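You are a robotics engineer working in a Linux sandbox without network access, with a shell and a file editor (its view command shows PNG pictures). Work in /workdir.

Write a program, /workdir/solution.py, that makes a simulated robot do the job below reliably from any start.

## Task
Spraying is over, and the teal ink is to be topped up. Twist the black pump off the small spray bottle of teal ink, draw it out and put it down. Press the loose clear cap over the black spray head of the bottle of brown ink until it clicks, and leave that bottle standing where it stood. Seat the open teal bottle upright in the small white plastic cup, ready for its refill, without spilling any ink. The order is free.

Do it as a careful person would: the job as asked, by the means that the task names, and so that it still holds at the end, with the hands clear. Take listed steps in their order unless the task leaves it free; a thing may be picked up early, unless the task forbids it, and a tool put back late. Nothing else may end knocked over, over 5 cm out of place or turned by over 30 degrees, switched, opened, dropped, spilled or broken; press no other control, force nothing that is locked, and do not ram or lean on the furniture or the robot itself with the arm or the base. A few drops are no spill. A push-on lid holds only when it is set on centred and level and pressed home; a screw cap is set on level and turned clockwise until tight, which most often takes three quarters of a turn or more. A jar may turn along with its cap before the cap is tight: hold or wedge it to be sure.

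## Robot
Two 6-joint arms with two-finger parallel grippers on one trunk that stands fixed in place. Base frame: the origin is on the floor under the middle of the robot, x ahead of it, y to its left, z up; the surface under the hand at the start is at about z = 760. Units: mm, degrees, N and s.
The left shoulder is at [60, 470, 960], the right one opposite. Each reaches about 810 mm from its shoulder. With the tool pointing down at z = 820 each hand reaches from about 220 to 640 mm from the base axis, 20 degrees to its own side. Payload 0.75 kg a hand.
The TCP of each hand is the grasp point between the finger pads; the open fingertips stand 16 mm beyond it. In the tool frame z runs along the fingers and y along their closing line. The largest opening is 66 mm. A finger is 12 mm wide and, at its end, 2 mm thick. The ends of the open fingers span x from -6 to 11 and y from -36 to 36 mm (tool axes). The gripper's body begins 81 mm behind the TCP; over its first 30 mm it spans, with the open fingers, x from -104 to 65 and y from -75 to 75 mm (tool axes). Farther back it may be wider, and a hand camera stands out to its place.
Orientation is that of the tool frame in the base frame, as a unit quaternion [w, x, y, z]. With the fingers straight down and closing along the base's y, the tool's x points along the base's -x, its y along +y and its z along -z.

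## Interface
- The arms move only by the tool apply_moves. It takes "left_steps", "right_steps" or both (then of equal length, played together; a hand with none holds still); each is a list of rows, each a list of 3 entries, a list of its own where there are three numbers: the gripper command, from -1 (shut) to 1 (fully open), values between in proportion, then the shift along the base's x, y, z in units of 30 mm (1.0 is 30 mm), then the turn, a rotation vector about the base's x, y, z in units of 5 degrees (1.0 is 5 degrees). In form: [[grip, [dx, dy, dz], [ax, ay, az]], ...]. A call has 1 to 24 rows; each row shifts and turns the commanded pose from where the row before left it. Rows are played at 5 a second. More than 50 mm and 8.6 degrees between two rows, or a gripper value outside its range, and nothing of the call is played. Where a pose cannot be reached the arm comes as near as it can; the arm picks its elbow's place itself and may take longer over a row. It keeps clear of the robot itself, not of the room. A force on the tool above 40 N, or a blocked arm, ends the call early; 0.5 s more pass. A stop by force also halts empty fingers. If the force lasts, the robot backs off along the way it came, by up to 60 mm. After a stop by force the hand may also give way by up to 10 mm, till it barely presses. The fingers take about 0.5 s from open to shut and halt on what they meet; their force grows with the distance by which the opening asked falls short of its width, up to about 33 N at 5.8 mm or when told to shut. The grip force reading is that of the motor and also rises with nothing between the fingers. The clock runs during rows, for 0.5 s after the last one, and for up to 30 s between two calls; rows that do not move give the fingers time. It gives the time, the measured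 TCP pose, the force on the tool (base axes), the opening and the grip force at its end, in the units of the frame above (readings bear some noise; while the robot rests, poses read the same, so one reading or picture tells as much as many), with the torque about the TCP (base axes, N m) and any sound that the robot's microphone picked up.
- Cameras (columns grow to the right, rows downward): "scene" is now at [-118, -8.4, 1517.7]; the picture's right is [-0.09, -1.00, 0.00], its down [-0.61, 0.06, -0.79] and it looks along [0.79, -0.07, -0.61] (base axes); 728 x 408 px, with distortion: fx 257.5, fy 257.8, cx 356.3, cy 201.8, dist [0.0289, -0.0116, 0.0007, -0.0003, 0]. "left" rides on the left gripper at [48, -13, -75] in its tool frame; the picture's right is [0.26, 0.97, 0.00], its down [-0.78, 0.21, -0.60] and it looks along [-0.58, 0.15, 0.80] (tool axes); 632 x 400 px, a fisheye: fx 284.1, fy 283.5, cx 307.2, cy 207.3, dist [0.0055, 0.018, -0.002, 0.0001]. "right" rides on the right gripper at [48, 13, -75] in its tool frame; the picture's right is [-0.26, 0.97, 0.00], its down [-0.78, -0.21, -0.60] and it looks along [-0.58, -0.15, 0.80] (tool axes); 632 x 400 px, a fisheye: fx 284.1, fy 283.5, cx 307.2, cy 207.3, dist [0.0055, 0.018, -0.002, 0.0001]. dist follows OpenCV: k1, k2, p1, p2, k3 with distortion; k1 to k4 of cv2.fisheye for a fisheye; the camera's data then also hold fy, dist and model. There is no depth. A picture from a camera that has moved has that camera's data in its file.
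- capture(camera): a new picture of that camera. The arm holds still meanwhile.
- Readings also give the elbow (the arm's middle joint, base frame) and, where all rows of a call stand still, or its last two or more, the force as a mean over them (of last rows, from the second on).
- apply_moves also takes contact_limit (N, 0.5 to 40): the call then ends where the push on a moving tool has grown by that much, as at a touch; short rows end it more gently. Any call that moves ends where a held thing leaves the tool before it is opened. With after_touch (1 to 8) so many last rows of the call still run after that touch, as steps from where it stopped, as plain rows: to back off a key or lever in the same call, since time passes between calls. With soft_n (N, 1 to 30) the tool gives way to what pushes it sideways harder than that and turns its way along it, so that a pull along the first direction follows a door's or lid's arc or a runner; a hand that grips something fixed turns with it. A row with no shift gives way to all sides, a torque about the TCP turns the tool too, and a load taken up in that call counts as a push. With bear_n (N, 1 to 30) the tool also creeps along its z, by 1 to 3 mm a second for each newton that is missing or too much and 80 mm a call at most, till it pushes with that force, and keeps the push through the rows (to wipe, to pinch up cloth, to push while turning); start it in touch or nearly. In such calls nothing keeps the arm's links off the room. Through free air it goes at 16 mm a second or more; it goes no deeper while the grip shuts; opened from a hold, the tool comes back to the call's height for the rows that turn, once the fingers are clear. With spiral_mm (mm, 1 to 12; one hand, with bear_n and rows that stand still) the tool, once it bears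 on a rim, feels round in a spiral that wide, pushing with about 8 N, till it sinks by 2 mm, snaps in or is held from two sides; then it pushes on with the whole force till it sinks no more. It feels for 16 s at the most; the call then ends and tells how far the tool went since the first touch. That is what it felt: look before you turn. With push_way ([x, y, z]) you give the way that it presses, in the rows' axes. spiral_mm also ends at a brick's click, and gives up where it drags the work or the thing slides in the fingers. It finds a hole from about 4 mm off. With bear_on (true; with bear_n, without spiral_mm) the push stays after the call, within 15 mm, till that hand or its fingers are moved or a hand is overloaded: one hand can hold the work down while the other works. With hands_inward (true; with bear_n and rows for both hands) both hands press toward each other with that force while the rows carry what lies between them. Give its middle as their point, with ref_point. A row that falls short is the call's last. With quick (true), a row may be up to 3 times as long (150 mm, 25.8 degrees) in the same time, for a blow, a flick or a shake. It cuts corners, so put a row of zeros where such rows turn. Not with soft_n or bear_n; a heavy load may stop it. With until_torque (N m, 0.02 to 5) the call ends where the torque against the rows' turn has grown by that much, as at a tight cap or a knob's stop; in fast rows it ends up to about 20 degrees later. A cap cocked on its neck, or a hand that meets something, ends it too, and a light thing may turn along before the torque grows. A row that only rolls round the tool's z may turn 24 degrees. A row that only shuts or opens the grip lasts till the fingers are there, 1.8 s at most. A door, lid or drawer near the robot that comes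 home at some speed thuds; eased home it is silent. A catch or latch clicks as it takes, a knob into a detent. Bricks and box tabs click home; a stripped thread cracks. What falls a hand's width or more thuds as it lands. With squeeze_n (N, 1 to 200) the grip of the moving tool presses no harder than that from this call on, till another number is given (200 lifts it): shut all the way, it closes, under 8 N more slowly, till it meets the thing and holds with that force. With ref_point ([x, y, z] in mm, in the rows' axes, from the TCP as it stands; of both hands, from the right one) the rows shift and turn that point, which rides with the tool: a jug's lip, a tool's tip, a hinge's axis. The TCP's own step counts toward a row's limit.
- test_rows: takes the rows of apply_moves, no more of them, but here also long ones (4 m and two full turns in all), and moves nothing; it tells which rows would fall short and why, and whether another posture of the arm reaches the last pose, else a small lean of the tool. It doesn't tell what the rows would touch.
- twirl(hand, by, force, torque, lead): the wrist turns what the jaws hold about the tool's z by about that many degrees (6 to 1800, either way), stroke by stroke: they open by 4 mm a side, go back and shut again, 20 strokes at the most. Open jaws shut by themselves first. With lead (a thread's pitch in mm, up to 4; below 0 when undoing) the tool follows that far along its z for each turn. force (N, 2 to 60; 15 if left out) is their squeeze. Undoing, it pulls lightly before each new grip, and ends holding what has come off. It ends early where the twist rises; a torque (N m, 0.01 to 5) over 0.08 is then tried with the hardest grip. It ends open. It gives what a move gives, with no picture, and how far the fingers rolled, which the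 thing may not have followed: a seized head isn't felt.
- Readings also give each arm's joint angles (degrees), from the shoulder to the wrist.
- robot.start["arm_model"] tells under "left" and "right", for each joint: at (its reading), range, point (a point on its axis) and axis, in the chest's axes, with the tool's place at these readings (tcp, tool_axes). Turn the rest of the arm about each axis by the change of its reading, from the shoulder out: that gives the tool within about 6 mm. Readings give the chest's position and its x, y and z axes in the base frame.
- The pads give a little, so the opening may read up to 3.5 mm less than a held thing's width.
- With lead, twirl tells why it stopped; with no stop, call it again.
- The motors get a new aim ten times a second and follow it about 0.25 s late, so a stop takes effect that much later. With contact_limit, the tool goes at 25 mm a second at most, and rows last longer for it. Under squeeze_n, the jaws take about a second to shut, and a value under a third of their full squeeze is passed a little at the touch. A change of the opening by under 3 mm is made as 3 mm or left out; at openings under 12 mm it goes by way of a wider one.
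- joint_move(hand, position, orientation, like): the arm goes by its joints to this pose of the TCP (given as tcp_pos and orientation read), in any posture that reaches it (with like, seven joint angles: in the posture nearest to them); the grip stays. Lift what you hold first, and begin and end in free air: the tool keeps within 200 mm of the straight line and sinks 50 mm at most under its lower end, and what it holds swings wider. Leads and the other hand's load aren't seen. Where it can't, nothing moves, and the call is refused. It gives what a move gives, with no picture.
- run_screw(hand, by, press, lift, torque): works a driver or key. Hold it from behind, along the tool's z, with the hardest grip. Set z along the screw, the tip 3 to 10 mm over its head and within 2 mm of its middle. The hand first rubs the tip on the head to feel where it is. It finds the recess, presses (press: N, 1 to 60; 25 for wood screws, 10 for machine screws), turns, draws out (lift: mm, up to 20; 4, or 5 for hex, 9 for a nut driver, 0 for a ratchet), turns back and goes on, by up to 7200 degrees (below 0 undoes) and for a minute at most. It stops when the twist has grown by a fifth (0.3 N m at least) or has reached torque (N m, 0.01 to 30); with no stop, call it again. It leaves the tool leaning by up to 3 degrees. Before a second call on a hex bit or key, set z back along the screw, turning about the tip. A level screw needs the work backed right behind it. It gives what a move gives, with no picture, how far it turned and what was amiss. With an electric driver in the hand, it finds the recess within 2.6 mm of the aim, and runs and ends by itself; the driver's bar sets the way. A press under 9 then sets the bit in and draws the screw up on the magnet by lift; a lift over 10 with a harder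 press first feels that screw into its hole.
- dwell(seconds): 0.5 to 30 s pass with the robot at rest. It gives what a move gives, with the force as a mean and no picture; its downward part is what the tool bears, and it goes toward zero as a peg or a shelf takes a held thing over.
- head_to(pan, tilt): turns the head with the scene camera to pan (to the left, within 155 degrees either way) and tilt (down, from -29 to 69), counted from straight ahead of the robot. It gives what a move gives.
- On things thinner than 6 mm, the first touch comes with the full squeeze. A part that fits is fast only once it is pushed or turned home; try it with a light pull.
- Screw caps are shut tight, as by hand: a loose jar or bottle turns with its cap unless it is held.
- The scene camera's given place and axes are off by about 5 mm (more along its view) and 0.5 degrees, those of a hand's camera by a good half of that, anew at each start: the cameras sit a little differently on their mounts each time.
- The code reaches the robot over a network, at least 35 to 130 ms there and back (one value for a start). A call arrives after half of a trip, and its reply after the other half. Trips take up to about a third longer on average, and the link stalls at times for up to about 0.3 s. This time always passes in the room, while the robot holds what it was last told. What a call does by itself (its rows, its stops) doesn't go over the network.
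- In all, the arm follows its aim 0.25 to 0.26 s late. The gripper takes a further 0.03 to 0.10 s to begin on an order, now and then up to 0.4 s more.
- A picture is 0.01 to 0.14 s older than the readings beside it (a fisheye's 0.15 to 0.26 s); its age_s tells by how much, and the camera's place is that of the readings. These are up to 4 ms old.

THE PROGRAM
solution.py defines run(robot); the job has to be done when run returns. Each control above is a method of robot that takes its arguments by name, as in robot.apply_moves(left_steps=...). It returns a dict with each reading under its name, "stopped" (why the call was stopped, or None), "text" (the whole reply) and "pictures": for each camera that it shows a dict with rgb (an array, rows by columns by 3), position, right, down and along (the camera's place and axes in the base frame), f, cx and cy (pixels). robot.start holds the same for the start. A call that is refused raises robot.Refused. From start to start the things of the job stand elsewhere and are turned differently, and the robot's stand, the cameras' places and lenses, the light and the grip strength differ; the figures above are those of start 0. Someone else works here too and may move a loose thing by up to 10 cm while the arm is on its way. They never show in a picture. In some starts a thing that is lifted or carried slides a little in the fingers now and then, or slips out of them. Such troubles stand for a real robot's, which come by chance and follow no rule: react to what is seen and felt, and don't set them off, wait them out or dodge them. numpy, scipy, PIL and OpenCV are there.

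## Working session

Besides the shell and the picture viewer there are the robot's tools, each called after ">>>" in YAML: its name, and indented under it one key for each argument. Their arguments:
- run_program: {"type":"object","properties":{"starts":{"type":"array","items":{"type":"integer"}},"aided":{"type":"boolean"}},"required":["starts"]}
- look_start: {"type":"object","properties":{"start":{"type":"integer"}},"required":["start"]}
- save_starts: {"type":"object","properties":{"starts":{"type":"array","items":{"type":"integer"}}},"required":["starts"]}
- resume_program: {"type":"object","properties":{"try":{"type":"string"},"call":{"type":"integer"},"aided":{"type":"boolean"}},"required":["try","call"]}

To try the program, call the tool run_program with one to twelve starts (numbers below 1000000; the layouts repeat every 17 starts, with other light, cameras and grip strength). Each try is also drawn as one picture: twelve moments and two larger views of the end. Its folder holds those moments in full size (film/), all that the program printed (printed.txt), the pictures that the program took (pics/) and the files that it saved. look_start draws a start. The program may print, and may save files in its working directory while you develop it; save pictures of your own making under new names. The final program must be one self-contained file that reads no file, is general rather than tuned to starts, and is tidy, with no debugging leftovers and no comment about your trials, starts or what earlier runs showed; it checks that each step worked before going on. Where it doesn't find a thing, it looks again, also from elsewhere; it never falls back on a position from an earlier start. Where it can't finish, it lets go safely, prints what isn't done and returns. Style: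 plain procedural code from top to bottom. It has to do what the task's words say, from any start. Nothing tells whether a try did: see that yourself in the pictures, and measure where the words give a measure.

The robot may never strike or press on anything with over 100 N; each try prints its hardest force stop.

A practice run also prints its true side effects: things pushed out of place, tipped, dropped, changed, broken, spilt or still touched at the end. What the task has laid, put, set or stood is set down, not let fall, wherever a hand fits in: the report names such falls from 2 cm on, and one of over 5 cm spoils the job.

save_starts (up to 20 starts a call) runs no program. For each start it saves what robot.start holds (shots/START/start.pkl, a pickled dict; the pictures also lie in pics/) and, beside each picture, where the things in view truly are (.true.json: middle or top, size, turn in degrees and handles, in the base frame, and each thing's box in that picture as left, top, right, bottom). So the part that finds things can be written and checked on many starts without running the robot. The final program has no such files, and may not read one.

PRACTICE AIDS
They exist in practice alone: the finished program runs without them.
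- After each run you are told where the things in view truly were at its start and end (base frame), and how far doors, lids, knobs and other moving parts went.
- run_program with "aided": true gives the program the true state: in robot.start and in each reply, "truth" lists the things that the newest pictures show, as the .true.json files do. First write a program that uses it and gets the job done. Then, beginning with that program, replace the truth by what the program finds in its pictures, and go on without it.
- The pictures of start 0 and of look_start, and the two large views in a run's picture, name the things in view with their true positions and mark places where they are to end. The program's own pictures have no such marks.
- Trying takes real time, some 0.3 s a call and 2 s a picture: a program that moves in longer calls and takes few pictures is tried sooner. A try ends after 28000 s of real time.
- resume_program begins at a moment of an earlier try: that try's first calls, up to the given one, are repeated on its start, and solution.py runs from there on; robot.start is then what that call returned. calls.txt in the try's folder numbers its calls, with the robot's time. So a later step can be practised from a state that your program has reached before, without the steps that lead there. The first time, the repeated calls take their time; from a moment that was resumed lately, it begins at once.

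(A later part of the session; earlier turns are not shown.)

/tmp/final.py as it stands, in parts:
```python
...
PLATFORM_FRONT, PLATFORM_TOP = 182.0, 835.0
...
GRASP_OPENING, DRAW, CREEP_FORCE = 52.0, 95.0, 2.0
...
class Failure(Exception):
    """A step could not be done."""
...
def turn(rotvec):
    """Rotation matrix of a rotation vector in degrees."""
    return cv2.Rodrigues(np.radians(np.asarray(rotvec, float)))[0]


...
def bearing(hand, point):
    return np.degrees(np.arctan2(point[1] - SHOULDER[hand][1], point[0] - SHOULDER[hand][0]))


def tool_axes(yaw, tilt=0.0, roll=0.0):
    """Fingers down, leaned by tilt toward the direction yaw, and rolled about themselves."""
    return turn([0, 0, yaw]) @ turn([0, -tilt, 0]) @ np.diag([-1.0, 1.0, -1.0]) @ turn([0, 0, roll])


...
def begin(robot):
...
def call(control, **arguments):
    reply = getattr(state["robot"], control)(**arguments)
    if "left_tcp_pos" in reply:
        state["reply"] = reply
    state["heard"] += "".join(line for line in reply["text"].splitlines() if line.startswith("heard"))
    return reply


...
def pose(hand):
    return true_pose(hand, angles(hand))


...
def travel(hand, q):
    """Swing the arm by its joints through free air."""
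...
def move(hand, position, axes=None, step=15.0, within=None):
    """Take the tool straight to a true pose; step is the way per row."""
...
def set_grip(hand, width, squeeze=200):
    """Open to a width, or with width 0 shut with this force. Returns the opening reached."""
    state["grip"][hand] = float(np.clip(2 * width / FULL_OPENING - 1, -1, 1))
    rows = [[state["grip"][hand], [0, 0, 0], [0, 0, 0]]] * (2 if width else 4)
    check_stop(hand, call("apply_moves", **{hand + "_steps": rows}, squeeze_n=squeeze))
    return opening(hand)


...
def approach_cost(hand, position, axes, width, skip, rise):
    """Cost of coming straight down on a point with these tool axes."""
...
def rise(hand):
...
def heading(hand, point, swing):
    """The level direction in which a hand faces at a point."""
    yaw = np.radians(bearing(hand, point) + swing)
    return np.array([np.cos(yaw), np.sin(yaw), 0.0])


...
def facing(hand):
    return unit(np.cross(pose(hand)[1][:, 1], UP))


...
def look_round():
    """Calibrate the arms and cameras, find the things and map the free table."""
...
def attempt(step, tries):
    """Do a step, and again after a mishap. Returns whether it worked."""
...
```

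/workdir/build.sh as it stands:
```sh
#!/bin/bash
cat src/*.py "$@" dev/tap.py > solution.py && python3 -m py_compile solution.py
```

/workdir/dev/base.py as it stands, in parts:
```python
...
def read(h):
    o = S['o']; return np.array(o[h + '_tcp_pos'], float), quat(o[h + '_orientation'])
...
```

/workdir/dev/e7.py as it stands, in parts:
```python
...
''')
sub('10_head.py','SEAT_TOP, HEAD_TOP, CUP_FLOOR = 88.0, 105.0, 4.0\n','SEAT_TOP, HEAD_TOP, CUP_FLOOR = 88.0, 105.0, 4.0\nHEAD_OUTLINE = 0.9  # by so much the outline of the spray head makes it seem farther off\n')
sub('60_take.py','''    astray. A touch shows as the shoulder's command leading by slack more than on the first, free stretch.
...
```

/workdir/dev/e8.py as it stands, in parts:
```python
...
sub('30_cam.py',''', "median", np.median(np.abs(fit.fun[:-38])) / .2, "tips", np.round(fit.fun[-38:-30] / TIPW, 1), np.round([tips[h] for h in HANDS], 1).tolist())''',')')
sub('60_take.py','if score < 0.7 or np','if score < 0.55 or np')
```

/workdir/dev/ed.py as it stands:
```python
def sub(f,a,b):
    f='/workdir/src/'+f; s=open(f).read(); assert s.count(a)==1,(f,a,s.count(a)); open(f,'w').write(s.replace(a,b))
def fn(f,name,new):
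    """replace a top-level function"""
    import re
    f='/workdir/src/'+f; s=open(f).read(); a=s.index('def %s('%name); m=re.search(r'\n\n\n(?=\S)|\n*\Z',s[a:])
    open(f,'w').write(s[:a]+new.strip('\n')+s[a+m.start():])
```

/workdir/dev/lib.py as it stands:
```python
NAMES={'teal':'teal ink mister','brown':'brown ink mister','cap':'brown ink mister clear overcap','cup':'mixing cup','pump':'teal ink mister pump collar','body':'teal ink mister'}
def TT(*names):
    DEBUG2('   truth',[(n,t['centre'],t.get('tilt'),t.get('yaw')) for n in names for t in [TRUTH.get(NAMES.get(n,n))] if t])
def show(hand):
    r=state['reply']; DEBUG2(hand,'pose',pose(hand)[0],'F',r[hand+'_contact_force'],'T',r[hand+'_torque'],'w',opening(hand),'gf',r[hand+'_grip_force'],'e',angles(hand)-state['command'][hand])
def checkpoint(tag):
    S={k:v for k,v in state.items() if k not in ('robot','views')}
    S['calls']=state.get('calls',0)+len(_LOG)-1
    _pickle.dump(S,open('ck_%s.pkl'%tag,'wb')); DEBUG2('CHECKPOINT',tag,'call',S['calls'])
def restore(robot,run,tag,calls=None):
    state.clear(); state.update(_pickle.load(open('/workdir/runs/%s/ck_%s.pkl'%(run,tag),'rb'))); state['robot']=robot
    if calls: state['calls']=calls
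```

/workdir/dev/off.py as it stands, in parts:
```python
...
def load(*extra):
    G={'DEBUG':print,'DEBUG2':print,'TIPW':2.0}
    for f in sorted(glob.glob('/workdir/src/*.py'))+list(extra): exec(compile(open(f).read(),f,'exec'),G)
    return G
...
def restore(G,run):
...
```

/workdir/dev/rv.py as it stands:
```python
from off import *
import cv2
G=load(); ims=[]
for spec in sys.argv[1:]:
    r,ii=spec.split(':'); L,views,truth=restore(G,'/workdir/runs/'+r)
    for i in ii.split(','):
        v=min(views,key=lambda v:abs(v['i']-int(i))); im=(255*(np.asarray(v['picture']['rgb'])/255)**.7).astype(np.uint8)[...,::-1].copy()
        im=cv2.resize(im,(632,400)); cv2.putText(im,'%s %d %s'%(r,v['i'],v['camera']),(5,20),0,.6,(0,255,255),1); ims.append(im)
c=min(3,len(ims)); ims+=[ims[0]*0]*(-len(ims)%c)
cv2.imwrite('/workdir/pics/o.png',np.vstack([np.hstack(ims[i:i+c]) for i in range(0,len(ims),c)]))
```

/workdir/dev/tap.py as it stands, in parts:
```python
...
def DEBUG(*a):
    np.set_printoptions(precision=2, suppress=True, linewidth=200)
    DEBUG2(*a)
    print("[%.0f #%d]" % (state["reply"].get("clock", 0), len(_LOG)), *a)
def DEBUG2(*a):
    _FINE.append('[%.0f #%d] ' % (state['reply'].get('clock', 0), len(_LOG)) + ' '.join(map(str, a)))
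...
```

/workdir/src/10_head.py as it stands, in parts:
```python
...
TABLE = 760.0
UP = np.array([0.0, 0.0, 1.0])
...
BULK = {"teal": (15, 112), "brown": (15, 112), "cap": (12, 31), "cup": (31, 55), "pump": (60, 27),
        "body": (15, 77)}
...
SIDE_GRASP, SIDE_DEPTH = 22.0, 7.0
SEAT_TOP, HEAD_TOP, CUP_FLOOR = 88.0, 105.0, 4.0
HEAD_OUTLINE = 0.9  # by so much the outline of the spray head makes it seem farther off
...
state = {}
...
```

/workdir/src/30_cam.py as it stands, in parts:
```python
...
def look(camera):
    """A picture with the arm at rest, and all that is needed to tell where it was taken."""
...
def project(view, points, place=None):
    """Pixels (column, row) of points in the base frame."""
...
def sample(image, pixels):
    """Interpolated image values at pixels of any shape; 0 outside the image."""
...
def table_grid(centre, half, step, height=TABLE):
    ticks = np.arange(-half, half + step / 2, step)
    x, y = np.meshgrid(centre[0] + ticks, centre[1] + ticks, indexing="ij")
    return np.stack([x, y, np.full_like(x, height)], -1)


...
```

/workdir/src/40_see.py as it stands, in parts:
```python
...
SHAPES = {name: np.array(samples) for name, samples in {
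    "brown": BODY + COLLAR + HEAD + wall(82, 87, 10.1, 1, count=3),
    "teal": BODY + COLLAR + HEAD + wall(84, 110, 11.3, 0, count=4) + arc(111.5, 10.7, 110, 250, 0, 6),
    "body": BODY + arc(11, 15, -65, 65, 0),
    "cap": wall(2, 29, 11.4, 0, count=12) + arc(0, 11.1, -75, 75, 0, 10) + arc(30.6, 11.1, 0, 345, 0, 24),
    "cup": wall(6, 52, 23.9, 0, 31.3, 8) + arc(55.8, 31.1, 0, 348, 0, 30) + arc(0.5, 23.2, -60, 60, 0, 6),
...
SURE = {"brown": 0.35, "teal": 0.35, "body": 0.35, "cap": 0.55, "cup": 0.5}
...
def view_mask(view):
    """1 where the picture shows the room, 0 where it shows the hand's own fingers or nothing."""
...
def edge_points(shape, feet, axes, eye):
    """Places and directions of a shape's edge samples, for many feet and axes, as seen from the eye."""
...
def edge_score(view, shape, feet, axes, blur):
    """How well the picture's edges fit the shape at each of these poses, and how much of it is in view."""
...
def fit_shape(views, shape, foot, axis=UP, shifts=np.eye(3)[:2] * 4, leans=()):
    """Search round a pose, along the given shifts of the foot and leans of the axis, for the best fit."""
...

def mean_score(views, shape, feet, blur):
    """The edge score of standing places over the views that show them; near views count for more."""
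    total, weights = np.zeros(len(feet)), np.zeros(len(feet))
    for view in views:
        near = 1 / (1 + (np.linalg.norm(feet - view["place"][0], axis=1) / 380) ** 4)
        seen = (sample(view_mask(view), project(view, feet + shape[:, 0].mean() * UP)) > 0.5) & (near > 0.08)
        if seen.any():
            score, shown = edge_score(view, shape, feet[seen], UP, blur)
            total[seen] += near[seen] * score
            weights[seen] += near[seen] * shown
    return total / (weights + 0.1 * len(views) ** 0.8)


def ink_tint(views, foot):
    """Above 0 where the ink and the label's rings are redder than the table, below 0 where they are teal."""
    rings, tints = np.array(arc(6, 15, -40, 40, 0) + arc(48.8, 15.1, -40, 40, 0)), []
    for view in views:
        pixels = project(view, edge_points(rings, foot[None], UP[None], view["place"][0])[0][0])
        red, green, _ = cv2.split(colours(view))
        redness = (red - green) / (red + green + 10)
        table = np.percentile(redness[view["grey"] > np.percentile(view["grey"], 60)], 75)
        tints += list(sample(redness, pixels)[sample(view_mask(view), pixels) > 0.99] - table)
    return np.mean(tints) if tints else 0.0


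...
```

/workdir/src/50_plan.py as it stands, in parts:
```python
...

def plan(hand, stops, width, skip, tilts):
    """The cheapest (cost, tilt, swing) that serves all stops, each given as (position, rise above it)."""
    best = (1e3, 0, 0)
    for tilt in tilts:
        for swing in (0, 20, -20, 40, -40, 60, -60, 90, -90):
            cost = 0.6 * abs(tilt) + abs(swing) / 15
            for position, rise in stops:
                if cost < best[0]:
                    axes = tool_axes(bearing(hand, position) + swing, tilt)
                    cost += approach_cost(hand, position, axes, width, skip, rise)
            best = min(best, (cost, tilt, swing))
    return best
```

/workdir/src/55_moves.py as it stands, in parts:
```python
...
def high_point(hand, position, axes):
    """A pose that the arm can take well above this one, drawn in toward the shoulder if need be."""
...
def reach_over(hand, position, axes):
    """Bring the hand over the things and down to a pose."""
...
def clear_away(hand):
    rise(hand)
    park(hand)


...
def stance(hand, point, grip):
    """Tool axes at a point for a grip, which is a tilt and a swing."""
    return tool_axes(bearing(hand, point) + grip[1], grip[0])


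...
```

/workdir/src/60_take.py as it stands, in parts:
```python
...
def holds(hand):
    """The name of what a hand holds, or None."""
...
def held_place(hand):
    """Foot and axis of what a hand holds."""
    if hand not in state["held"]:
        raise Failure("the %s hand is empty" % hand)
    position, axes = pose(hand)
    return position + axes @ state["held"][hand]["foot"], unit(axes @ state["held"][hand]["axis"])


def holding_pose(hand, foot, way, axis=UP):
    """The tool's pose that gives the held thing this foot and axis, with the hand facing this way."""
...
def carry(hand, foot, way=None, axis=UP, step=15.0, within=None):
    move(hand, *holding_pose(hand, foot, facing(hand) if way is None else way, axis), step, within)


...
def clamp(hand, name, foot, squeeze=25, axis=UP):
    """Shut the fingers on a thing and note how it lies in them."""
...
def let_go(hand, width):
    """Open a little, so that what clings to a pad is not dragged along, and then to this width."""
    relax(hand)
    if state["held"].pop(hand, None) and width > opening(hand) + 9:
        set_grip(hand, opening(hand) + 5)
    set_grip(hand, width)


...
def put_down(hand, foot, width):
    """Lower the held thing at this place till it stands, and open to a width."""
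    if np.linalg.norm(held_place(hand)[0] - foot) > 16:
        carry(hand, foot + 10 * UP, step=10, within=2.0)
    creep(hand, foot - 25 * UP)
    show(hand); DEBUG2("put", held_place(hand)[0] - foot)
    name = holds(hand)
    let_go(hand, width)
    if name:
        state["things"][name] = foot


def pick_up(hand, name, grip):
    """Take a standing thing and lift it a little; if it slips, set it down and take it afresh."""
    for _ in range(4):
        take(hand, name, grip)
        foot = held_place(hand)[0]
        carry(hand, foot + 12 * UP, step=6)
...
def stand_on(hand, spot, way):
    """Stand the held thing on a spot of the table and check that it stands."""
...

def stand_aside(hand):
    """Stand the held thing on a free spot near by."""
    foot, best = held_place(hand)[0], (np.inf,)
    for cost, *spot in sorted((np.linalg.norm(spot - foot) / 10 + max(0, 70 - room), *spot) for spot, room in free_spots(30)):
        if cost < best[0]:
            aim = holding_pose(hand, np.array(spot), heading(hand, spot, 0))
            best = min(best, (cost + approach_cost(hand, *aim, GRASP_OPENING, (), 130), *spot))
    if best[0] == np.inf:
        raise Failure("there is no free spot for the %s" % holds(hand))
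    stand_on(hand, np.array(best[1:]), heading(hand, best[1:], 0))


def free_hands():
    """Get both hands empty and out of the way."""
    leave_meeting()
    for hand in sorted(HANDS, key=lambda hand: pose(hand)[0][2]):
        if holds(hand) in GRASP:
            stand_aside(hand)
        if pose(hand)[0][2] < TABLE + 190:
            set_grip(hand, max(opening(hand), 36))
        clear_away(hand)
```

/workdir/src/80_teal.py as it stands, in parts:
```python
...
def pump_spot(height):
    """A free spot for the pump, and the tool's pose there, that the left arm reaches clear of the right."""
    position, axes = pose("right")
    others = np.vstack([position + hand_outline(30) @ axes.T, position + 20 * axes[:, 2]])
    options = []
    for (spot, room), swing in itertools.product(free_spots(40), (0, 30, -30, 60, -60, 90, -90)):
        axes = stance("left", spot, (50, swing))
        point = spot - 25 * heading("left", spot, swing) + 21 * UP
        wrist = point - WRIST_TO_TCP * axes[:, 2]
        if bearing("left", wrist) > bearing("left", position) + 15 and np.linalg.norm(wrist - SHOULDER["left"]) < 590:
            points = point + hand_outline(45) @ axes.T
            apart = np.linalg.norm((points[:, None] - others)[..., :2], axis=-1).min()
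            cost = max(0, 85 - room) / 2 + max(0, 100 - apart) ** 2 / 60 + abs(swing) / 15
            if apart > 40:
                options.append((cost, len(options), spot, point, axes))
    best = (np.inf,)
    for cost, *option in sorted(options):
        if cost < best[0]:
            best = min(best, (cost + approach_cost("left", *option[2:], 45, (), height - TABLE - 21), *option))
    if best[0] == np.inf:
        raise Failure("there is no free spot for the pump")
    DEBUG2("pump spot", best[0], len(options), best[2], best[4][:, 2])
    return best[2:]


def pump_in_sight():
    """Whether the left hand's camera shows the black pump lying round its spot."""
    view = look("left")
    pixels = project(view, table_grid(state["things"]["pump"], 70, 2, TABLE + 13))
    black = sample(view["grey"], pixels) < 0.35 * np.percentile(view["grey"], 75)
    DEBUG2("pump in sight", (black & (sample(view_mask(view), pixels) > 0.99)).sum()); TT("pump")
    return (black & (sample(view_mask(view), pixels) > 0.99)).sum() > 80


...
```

```bash
cd /workdir/dev && python3 rv.py 029_start6:402,417,425 && cat > e9.py <<'EOF'
from ed import *
fn('40_see.py','mean_score','''
def mean_score(views, shape, feet, blur, axes=UP):
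    """The edge score of many poses over the views that show them; near views count for more."""
    total, weights, axes = np.zeros(len(feet)), np.zeros(len(feet)), np.broadcast_to(axes, feet.shape)
    for view in views:
        near = 1 / (1 + (np.linalg.norm(feet - view["place"][0], axis=1) / 380) ** 4)
        seen = (sample(view_mask(view), project(view, feet + shape[:, 0].mean() * axes)) > 0.5) & (near > 0.08)
        if seen.any():
            score, shown = edge_score(view, shape, feet[seen], axes[seen], blur)
            total[seen] += near[seen] * score
            weights[seen] += near[seen] * shown
    return total / (weights + 0.1 * len(views) ** 0.8)
''')
sub('40_see.py','def ink_tint(views, foot):','def ink_tint(views, foot, axis=UP):')
sub('40_see.py','edge_points(rings, foot[None], UP[None],','edge_points(rings, foot[None], axis[None],')
s=open('/workdir/src/40_see.py').read().rstrip('\n')
s+='''


def blackness(view, points):
    """1 for each point that a view shows black, -1 for each that it shows lighter, 0 for those it does not show."""
    pixels = project(view, points)
    black = sample(view["grey"], pixels) < 0.35 * np.percentile(view["grey"], 75)
    return np.where(black, 1, -1) * (sample(view_mask(view), pixels) > 0.99)


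def search_fallen(views, centre, half):
    """Foot and axis of the teal bottle if it lies on its side within a square of the table, or None."""
    shape, grid = SHAPES["teal"], table_grid(centre, half, 2.5, TABLE + BULK["teal"][0])
    black = np.sum([blackness(view, grid) for view in views], 0) >= 2
    collars = grid[cv2.erode(black.astype(np.uint8), np.ones((5, 5))) > 0]
    collars = collars[np.argsort(np.linalg.norm(collars - centre, axis=1))[:600]]
    axes = np.tile([turn([0, 0, yaw])[0] for yaw in range(0, 360, 4)], (len(collars), 1))
    feet = np.repeat(collars, 90, 0) - COLLAR_MIDDLE * axes
    for best in np.argsort(-mean_score(views, shape[::3], feet, 1.5, axes))[:3]:
        across = np.cross(UP, axes[best])
        foot, axis, _ = fit_shape(views[-5:], shape, feet[best], axes[best], 2 * np.eye(3)[:2],
                                  [np.radians(2) * np.r_[-COLLAR_MIDDLE * across, across]])
        DEBUG2("fallen", len(collars), foot, axis, mean_score(views, shape, foot[None], 1.0, axis), ink_tint(views, foot, axis))
        if mean_score(views, shape, foot[None], 1.0, axis)[0] > SURE["teal"] and ink_tint(views, foot, axis) < 0:
            return foot, axis
    return None


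'''
open('/workdir/src/40_see.py','w').write(s)
sub('10_head.py','SEAT_TOP, HEAD_TOP, CUP_FLOOR = 88.0, 105.0, 4.0','COLLAR_MIDDLE, SEAT_TOP, HEAD_TOP, CUP_FLOOR = 73.0, 88.0, 105.0, 4.0')
fn('80_teal.py','pump_in_sight','''
def pump_in_sight():
    """Whether the left hand's camera shows the black pump lying round its spot."""
    return (blackness(look("left"), table_grid(state["things"]["pump"], 70, 2, TABLE + 13)) > 0).sum() > 80
''')
EOF
python3 e9.py; cat > ly1.py <<'EOF'
from off import *
import time
G=load(); L,views,truth=restore(G,'/workdir/runs/029_start6')
V=[v for v in views if v['i']>=417]; c=np.array([572,470,760.])
for n,half in ((5,130),(10,160),(15,200),(25,320)):
    t=time.time(); print(n,G['search_fallen'](V[:n],c,half),time.time()-t)
print('survey, nothing lying'); 
for r in ('029_start6','031_start100','032_start209'):
    L,views,truth=restore(G,'/workdir/runs/'+r); c=np.array(truth['brown ink mister']['centre']); V=[v for v in views if v['camera']=='left'][:10]
    t=time.time(); print(G['search_fallen'](V,c,320),time.time()-t)
EOF
python3 ly1.py
```

```text
fallen 1 [560.46 323.88 775.  ] [0.56 0.83 0.  ] [-0.06] -0.0033142008
fallen 1 [557.38 326.06 775.  ] [0.61 0.79 0.  ] [-0.04] -0.0029225661
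fallen 1 [575.83 316.71 775.  ] [0.38 0.93 0.  ] [-0.01] -0.0069260676
5 None 2.7120702266693115
fallen 11 [580.9  456.53 775.  ] [ 0.35 -0.94  0.  ] [0.57] -0.1754336
10 (array([580.9 , 456.53, 775.  ]), array([ 0.35, -0.94,  0.  ])) 1.118483066558838
fallen 1 [581.23 456.72 775.  ] [ 0.34 -0.94  0.  ] [0.65] -0.17919077
15 (array([581.23, 456.72, 775.  ]), array([ 0.34, -0.94,  0.  ])) 1.1419601440429688
fallen 325 [578.54 456.35 775.  ] [ 0.38 -0.93  0.  ] [0.68] -0.18714881
25 (array([578.54, 456.35, 775.  ]), array([ 0.38, -0.93,  0.  ])) 4.789162874221802
survey, nothing lying
fallen 587 [928.67 828.87 775.  ] [-0.98 -0.19  0.  ] [-0.02] 0.03949539
fallen 587 [926.15 815.76 775.  ] [-1.   -0.08  0.  ] [-0.08] -0.008908294
fallen 587 [927.58 828.42 775.  ] [-0.98 -0.19  0.  ] [-0.01] 0.039923932
None 6.9183430671691895
fallen 600 [ 155.34 -162.77  775.  ] [0.03 1.   0.  ] [0.15] -0.0056930943
fallen 600 [ 155.38 -165.41  775.  ] [0.03 1.   0.  ] [0.14] -0.003688202
fallen 600 [155.06  22.76 775.  ] [ 0.04 -1.    0.  ] [0.12] -0.0066054063
None 5.290977239608765
fallen 600 [238.33 192.56 775.  ] [-0.62  0.79  0.  ] [0.12] 0.06260555
fallen 600 [163.44 528.19 775.  ] [ 0.11 -0.99  0.  ] [0.08] -0.011599096
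fallen 600 [164.46 560.3  775.  ] [ 0.11 -0.99  0.  ] [0.08] -0.014950888
None 4.2177019119262695
```

View /workdir/pics/o.png

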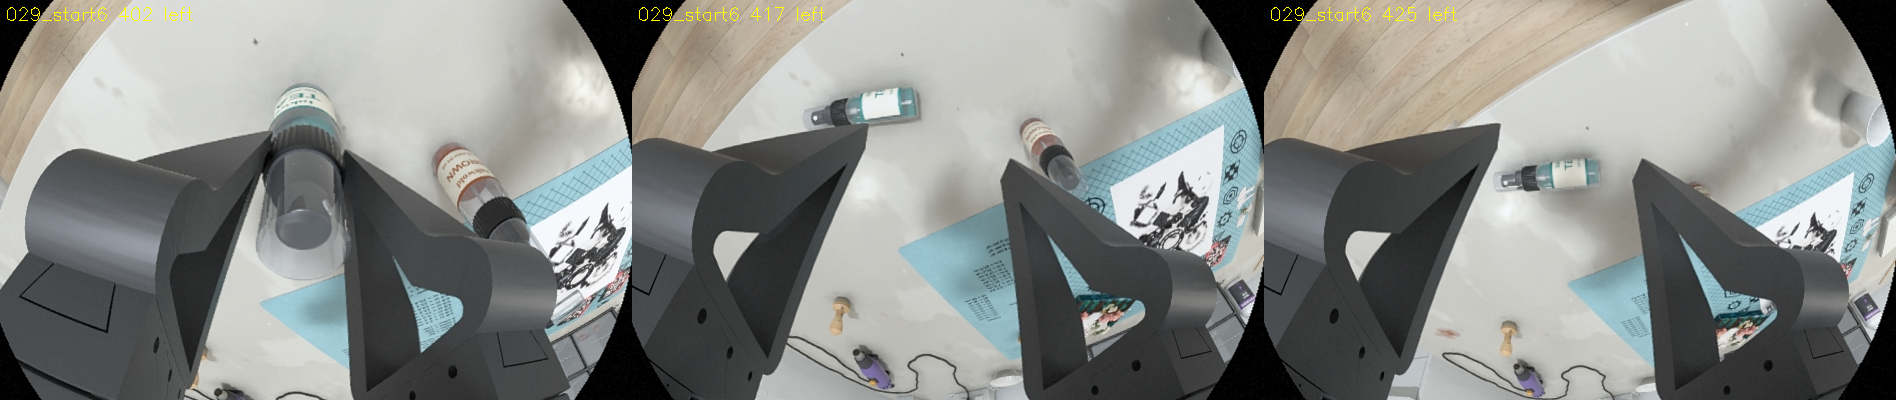

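```bash
cd /workdir/dev && cat > e10.py <<'EOF'
from ed import *
sub('40_see.py','''    black = sample(view["grey"], pixels) < 0.35 *''','''    black = sample(view["grey"], pixels) < 0.42 *''')
sub('40_see.py','''    black = np.sum([blackness(view, grid) for view in views], 0) >= 2
    collars = grid[cv2.erode(black.astype(np.uint8), np.ones((5, 5))) > 0]
''','''    black = (np.sum([blackness(view, grid) for view in views], 0) >= 2) & (grid[..., 0] > PLATFORM_FRONT + 10)
    collars = grid[cv2.erode(black.astype(np.uint8), np.ones((3, 3))) > 0]
''')
sub('55_moves.py','''            state["things"][name] = foot
            return
    raise Failure("the %s is nowhere''','''            state["things"][name] = foot
            return
        fallen = search_fallen(views, around, half) if name == "teal" else None
        if fallen:
            print("The teal bottle has fallen over; standing it up.")
            clear_away(hand)
            return stand_up(*fallen)
    raise Failure("the %s is nowhere''')
sub('60_take.py','''def free_hands():''','''def stand_up(foot, axis):
    """Take the fallen teal bottle by its collar, turn it upright in the air and stand it on a free spot."""
    grasp, yaw = foot + COLLAR_MIDDLE * axis + 5 * UP, np.degrees(np.arctan2(-axis[1], -axis[0]))
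    state["things"]["teal"] = grasp * [1, 1, 0] + TABLE * UP
    cost, tilt, hand = min((approach_cost(hand, grasp, tool_axes(yaw, tilt, 180), 45, ("teal",), 60) - tilt, tilt, hand)
                           for hand in HANDS for tilt in range(15, 46, 5))
    DEBUG2("stand up", cost, tilt, hand, foot, axis)
    if cost == np.inf:
        raise Failure("no hand can reach the fallen teal bottle")
    axes = tool_axes(yaw, tilt, 180)
    set_grip(hand, 45)
    reach_over(hand, grasp + 45 * UP, axes)
    move(hand, grasp, axes, step=8, within=1.5)
    clamp(hand, "teal", foot, axis=axis)
    move(hand, grasp + 60 * UP, axes, step=8)
    move(hand, high_point(hand, grasp + 240 * UP, axes)[0], axes)
    travel(hand, high_point(hand, grasp + 240 * UP, stance(hand, grasp, (90 - tilt, 0)))[1])
    stand_aside(hand)


def free_hands():''')
EOF
python3 e10.py; python3 ly1.py 2>&1 | cut -c1-110; cat > ly2.py <<'EOF'
from off import *
G=load(); G['DEBUG2']=lambda *a:None; UP=G['UP']; st=G['state']; rng=np.random.default_rng(0)
for r in ('031_start100','031_start102','032_start207','031_start108'):
    L,views,truth=restore(G,'/workdir/runs/'+r); ck=pickle.load(open('/workdir/runs/%s/ck_2.pkl'%r,'rb')); st['table']=ck['table']; st['things']=dict(ck['things']); t0=st['things']['teal']; res=[]
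    for k in range(24):
        a=k*15; axis=G['turn']([0,0,a])[0]; c=t0+np.r_[rng.uniform(-70,30),rng.uniform(-30,90),15]; foot=c-56*axis
        grasp,yaw=foot+73*axis+5*UP,np.degrees(np.arctan2(-axis[1],-axis[0]))
        cost,tilt,hand=min((G['approach_cost'](h,grasp,G['tool_axes'](yaw,t,180),45,('teal',),60)-t,t,h) for h in G['HANDS'] for t in range(15,46,5))
        if cost==np.inf: res.append('%d:--'%yaw); continue
        axes=G['tool_axes'](yaw,tilt,180); tag='%d:%s%d'%(yaw,hand[0],tilt)
        try:
            G['high_point'](hand,grasp+240*UP,axes); G['high_point'](hand,grasp+240*UP,G['stance'](hand,grasp,(90-tilt,0)))
        except G['Failure']: tag+='H'
        sp=sorted(G['free_spots'](30),key=lambda s:np.linalg.norm(s[0]-grasp))[:120:3]
        if min(G['approach_cost'](hand,s+73*UP,G['stance'](hand,s,(90-tilt,0)),52,('teal',),130) for s,_ in sp)>60: tag+='P'
        res.append(tag)
    print(r,' '.join(res))
EOF
python3 ly2.py
```

```text
fallen 29 [578.75 456.55 775.  ] [ 0.37 -0.93  0.  ] [0.65] -0.21540505
5 (array([578.75, 456.55, 775.  ]), array([ 0.37, -0.93,  0.  ])) 1.0780706405639648
fallen 45 [579.43 457.2  775.  ] [ 0.37 -0.93  0.  ] [0.62] -0.15597871
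10 (array([579.43, 457.2 , 775.  ]), array([ 0.37, -0.93,  0.  ])) 1.519702434539795
fallen 37 [579.41 456.35 775.  ] [ 0.37 -0.93  0.  ] [0.68] -0.17971095
15 (array([579.41, 456.35, 775.  ]), array([ 0.37, -0.93,  0.  ])) 1.741461992263794
fallen 587 [578.7  456.48 775.  ] [ 0.38 -0.93  0.  ] [0.69] -0.18620367
25 (array([578.7 , 456.48, 775.  ]), array([ 0.38, -0.93,  0.  ])) 8.043707370758057
survey, nothing lying
fallen 600 [718.65 920.02 775.  ] [-0.48 -0.88  0.  ] [-0.02] -0.0011620128
fallen 600 [315.78 706.22 775.  ] [0.96 0.28 0.  ] [0.08] -0.0051185656
fallen 600 [318.69 701.26 775.  ] [0.94 0.34 0.  ] [0.08] -0.006077946
None 7.828148603439331
fallen 321 [799.43 164.01 775.  ] [-0.88 -0.47  0.  ] [0.] -0.005592889
fallen 321 [770.2  198.66 775.  ] [-0.58 -0.81  0.  ] [0.03] 0.000517203
fallen 321 [772.24 197.54 775.  ] [-0.62 -0.78  0.  ] [0.04] 0.00066890207
None 4.175270318984985
fallen 600 [240.41 190.04 775.  ] [-0.61  0.79  0.  ] [0.15] 0.06283578
fallen 600 [235.43 187.99 775.  ] [-0.56  0.83  0.  ] [0.09] 0.06214302
fallen 600 [243.54 192.88 775.  ] [-0.66  0.75  0.  ] [0.1] 0.06267163
None 6.332928895950317
031_start100 -180:r15HP 165:r35P 150:-- 135:r40P 120:r45 105:r45 90:r45 74:r45 60:r45 45:r40HP 29:r45P 15:r45 0:r45 -15:-- -30:r25HP -44:r15HP -59:r25HP -75:r20HP -89:-- -104:-- -120:-- -135:-- -149:-- -165:--
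031_start102 -180:-- 165:r20HP 150:r35P 135:r45P 120:r45 105:r45P 90:r45P 74:r45 60:r20HP 45:r25P 29:r45P 15:r45 0:r45 -15:r45P -30:-- -44:r15HP -59:r20HP -75:-- -89:-- -104:-- -120:-- -135:-- -149:-- -165:--
032_start207 -180:-- 165:-- 150:r15HP 135:-- 120:r45 105:r45 90:r45 74:r45 60:r45 45:r30P 29:r40HP 15:r35P 0:r45 -15:r45 -30:r45 -44:r30P -59:r35P -75:-- -89:-- -104:-- -120:-- -135:-- -149:-- -165:--
031_start108 -180:-- 165:-- 150:-- 135:-- 120:-- 105:-- 90:-- 74:-- 60:l45 45:l20HP 29:l45 15:-- 0:l40H -15:-- -30:l25HP -44:l35 -59:-- -75:-- -89:-- -104:-- -120:-- -135:-- -149:-- -165:--
```

```bash
cd /workdir/dev && cat > e11.py <<'EOF'
from ed import *
s=open('/workdir/src/50_plan.py').read()
s=s.replace('''def plan(hand, stops''','''def cheapest(options, further_cost, trouble):
    """Of options (cost, choice), the choice that costs least together with its further cost."""
    least, best = np.inf, None
    for cost, choice in sorted(options, key=lambda option: option[0]):
        if cost < least:
            cost += further_cost(*choice)
            if cost < least:
                least, best = cost, choice
    if best is None:
        raise Failure(trouble)
    DEBUG2("cheapest", trouble, least, best)
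    return best


def plan(hand, stops''')
open('/workdir/src/50_plan.py','w').write(s)
fn('60_take.py','stand_aside','''
def stand_aside(hand):
    """Stand the held thing on a free spot near by."""
    foot = held_place(hand)[0]
    options = [(np.linalg.norm(spot - foot) / 10 + max(0, 70 - room) + abs(swing) / 4,
                (spot, heading(hand, spot, swing))) for spot, room in free_spots(30) for swing in (0, 40, -40)]
    stand_on(hand, *cheapest(
        options, lambda spot, way: approach_cost(hand, *holding_pose(hand, spot, way), GRASP_OPENING, (), 130),
        "there is no free spot for the %s" % holds(hand)))
''')
fn('60_take.py','stand_up','''
def lying_grasp(middle, yaw, tilt):
    """The tool's pose on the collar of a lying bottle whose foot points toward yaw."""
    return middle + turn([0, 0, yaw]) @ [BULK["teal"][1] / 2 - COLLAR_MIDDLE, 0, 5], tool_axes(yaw, tilt, 180)


def lying_cost(hand, middle, yaw, tilts):
    return sum(approach_cost(hand, *lying_grasp(middle, yaw, tilt), GRASP_OPENING, ("teal",), 130) for tilt in tilts)


def lift_fallen(hand, middle, yaw, tilt):
    """Grasp the lying teal bottle by its collar and lift it."""
    (grasp, axes), axis = lying_grasp(middle, yaw, tilt), -turn([0, 0, yaw])[:, 0]
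    state["things"]["teal"] = middle * [1, 1, 0] + TABLE * UP
    set_grip(hand, GRASP_OPENING)
    reach_over(hand, grasp + 45 * UP, axes)
    move(hand, grasp, axes, step=8, within=1.5)
    clamp(hand, "teal", middle - BULK["teal"][1] / 2 * axis, axis=axis)
    move(hand, grasp + 60 * UP, axes, step=8)


def stand_up(foot, axis):
    """Lay the fallen teal bottle where a leaning hand can take it, and from there stand it upright."""
    middle, yaw = foot + BULK["teal"][1] / 2 * axis, np.degrees(np.arctan2(-axis[1], -axis[0]))
    options = [(abs(skew) + tilt / 5, (hand, middle, yaw + skew, [tilt]))
               for hand in HANDS for skew in (0, 12, -12) for tilt in (0, 15, 30)]
    hand, _, yaw, tilts = cheapest(options, lying_cost, "no hand can reach the fallen teal bottle")
    state["things"].pop("teal")
    options = [(np.linalg.norm(spot - middle) / 10 + max(0, 80 - room),
                (hand, np.r_[spot[:2], middle[2]], bearing(hand, spot) + swing, tilts + [45]))
               for spot, room in free_spots(55) for swing in (35, -35, 70, -70)]
    state["things"]["teal"] = middle * [1, 1, 0] + TABLE * UP
    _, spot, new_yaw, _ = cheapest(options, lying_cost, "there is no room to turn the fallen teal bottle")
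    lift_fallen(hand, middle, yaw, tilts[0])
    point, axes = lying_grasp(spot, new_yaw, tilts[0])
    reach_over(hand, point + 30 * UP, axes)
    move(hand, point, axes, step=4)
    let_go(hand, GRASP_OPENING)
    lift_fallen(hand, spot, new_yaw, 45)
    rise(hand)
    travel(hand, high_point(hand, spot + 240 * UP, stance(hand, spot, (45, 0)))[1])
    stand_aside(hand)
''')
sub('80_teal.py','''                options.append((cost, len(options), spot, point, axes))
    best = (np.inf,)
    for cost, *option in sorted(options):
        if cost < best[0]:
            best = min(best, (cost + approach_cost("left", *option[2:], 45, (), height - TABLE - 21), *option))
    if best[0] == np.inf:
        raise Failure("there is no free spot for the pump")
    DEBUG2("pump spot", best[0], len(options), best[2], best[4][:, 2])
    return best[2:]
''','''                options.append((cost, (spot, point, axes)))
    return cheapest(options, lambda _, point, axes: approach_cost("left", point, axes, 45, (), height - point[2]),
                    "there is no free spot for the pump")
''')
EOF
python3 e11.py; cat > ly2.py <<'EOF'
from off import *
import time
G=load(); G['DEBUG2']=lambda *a:None; UP=G['UP']; st=G['state']; rng=np.random.default_rng(0)
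class Stop(Exception): pass
for r in ('031_start100','031_start102','032_start207','032_start209','031_start108'):
    L,views,truth=restore(G,'/workdir/runs/'+r); ck=pickle.load(open('/workdir/runs/%s/ck_2.pkl'%r,'rb')); st['table']=ck['table']; t0=ck['things']['teal']; res=[]; T=time.time()
    for k in range(12):
        st['things']=dict(ck['things']); a=k*30+rng.uniform(0,30); axis=G['turn']([0,0,a])[0]; c=t0+np.r_[rng.uniform(-70,30),rng.uniform(-30,70),15]; foot=c-56*axis
        tag=[]
        def lift(hand,m,yaw,tilt):
            g,ax=G['lying_grasp'](m,yaw,tilt); tag.append('%s%d'%(hand[0],tilt)); G['high_point'](hand,g,ax); st['things'].pop('teal',None)
            axis=-G['turn']([0,0,yaw])[:,0]; st['held'][hand]={'name':'teal','foot':ax.T@(m-56*axis-g),'axis':ax.T@axis}
            st['hp']=g
        G.update(lift_fallen=lift,reach_over=lambda h,p,a:G['high_point'](h,p,a),move=lambda *a,**k:None,let_go=lambda *a:None,rise=lambda h:None,travel=lambda *a:None,held_place=lambda h:(st['hp']+200*UP,UP),holds=lambda h:'teal',stand_on=lambda h,s,w:tag.append('ok'))
        try: G['stand_up'](foot,axis)
        except G['Failure'] as e: tag.append(str(e)[:24])
        res.append('%d:'%a+'/'.join(tag)); st['held'].clear()
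    print(r,' '.join(res),round(time.time()-T))
EOF
python3 ly2.py
```

```text
031_start100 19:r0/r45/ok 30:r0/r45/ok 78:r0/r45/ok 118:r0/r45/ok 145:r0/r45/ok 155:r0/r45/ok 188:r0/r45/ok 213:r0/r45/ok 258:r0/r45/ok 299:r0/r45/ok 320:r0/r45/ok 351:r0/r45/ok 23
031_start102 14:r0/r45/ok 40:r0/r45/ok 77:r0/r45/ok 116:r0/r45/ok 122:r0/r45/ok 157:r0/r45/ok 190:r0/r45/ok 233:r0/r45/ok 252:r0/r45/ok 287:no hand can reach the fa 305:r0/r45/ok 333:r0/r45/ok 19
032_start207 13:no hand can reach the fa 42:no hand can reach the fa 88:r30/r45/ok 104:r15/r45/ok 132:r15/r45/ok 177:r15/r45/ok 207:r30/r45/ok 235:no hand can reach the fa 244:no hand can reach the fa 294:r0/r45/ok 324:no hand can reach the fa 346:no hand can reach the fa 8
032_start209 1:l0/l45/ok 30:l0/l45/ok 82:l0/l45/ok 91:l0/l45/ok 130:l30/l45/ok 166:l0/l45/ok 206:l0/l45/ok 218:no hand can reach the fa 264:l0/l45/ok 282:l0/l45/ok 328:l15/l45/ok 347:l0/l45/ok 18
031_start108 12:no hand can reach the fa 54:no hand can reach the fa 60:no hand can reach the fa 109:l30/l45/ok 148:l30/l45/ok 151:l30/l45/ok 194:l30/l45/ok 219:no hand can reach the fa 266:no hand can reach the fa 299:no hand can reach the fa 326:no hand can reach the fa 358:no hand can reach the fa 5
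```

```bash
cd /workdir/dev && cat > e12.py <<'EOF'
from ed import *
fn('60_take.py','lying_cost','''
def lying_cost(hand, middle, yaw, tilt):
    return approach_cost(hand, *lying_grasp(middle, yaw, tilt), GRASP_OPENING, ("teal",), 60)
''')
fn('60_take.py','stand_up','''
def stand_up(foot, axis):
    """Lay the fallen teal bottle where a leaning hand can take it, and from there stand it upright."""
    middle, yaw = foot + BULK["teal"][1] / 2 * axis, np.degrees(np.arctan2(-axis[1], -axis[0]))
    options = [(abs(skew) + abs(tilt) / 5, (hand, middle, yaw + skew, tilt))
               for hand in HANDS for skew in (0, 12, -12) for tilt in range(-30, 31, 15)]
    hand, _, yaw, tilt = cheapest(options, lying_cost, "no hand can reach the fallen teal bottle")
    options = [(np.linalg.norm(spot - middle) / 10 + max(0, 80 - room),
                (hand, np.r_[spot[:2], middle[2]], bearing(hand, spot) + swing))
               for spot, room in free_spots(55) for swing in (35, -35, 70, -70)]
    _, spot, spot_yaw = cheapest(options, lambda *place: lying_cost(*place, tilt) + lying_cost(*place, 45),
                                 "there is no room to turn the fallen teal bottle")
    lift_fallen(hand, middle, yaw, tilt)
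    point, axes = lying_grasp(spot, spot_yaw, tilt)
    reach_over(hand, point + 30 * UP, axes)
    move(hand, point, axes, step=4)
    let_go(hand, GRASP_OPENING)
    lift_fallen(hand, spot, spot_yaw, 45)
    rise(hand)
    travel(hand, high_point(hand, spot + 240 * UP, stance(hand, spot, (45, 0)))[1])
    stand_aside(hand)
''')
EOF
python3 e12.py; python3 ly2.py; cat > drop.py <<'EOF'
# test only: calibrate, lift the teal bottle and let it fall, then do the teal part of the job
def run(robot):
    begin(robot); look_round()
    foot = state['things']['teal']; rng = np.random.default_rng(int(abs(robot.start['left_tcp_pos'][0]) * 10))
    cost, *grip, hand = min(plan(h, [(foot + 83 * UP, 60)], 52, ('teal',), range(0, 51, 10)) + (h,) for h in HANDS)
    pick_up(hand, 'teal', grip)
    a = rng.uniform(0, 2 * np.pi); way = facing(hand)
    carry(hand, foot + 40 * UP - 50 * way)
    move(hand, pose(hand)[0], turn(22 * np.array([np.cos(a), np.sin(a), 0])) @ pose(hand)[1])
    set_grip(hand, 66); call('dwell', seconds=3); rise(hand); set_grip(hand, 0); holds(hand); TT('teal')
    checkpoint('drop')
    ok = attempt(hold_between, 5); DEBUG('hold_between', ok); TT('teal')
EOF
cd .. && ./build.sh dev/lib.py dev/drop.py
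```

```text
031_start100 19:r0/r45/ok 30:r0/r45/ok 78:r0/r45/ok 118:r0/r45/ok 145:r0/r45/ok 155:r0/r45/ok 188:r0/r45/ok 213:r0/r45/ok 258:r-30/r45/ok 299:r-15/r45/ok 320:r0/r45/ok 351:r0/r45/ok 22
031_start102 14:r0/r45/ok 40:r0/r45/ok 77:r0/r45/ok 116:r0/r45/ok 122:r0/r45/ok 157:r0/r45/ok 190:r0/r45/ok 233:r0/r45/ok 252:r0/r45/ok 287:r-15/r45/ok 305:r0/r45/ok 333:r-30/r45/ok 23
032_start207 13:r-30/r45/ok 42:no hand can reach the fa 88:r15/r45/ok 104:r15/r45/ok 132:r15/r45/ok 177:r0/r45/ok 207:r15/r45/ok 235:no hand can reach the fa 244:no hand can reach the fa 294:r-15/r45/ok 324:r-15/r45/ok 346:r-30/r45/ok 13
032_start209 1:l0/l45/ok 30:l0/l45/ok 82:l0/l45/ok 91:l0/l45/ok 130:l-30/l45/ok 166:l0/l45/ok 206:l15/the left hand cannot get 218:l-15/l45/ok 264:l0/l45/ok 282:l0/l45/ok 328:l15/l45/ok 347:l0/l45/ok 16
031_start108 12:l-30/l45/ok 54:l-15/l45/ok 60:l-30/l45/ok 109:l30/l45/ok 148:l30/l45/ok 151:l15/l45/ok 194:l30/l45/ok 219:no hand can reach the fa 266:no hand can reach the fa 299:l-30/l45/ok 326:l-30/l45/ok 358:l-30/l45/ok 17
```

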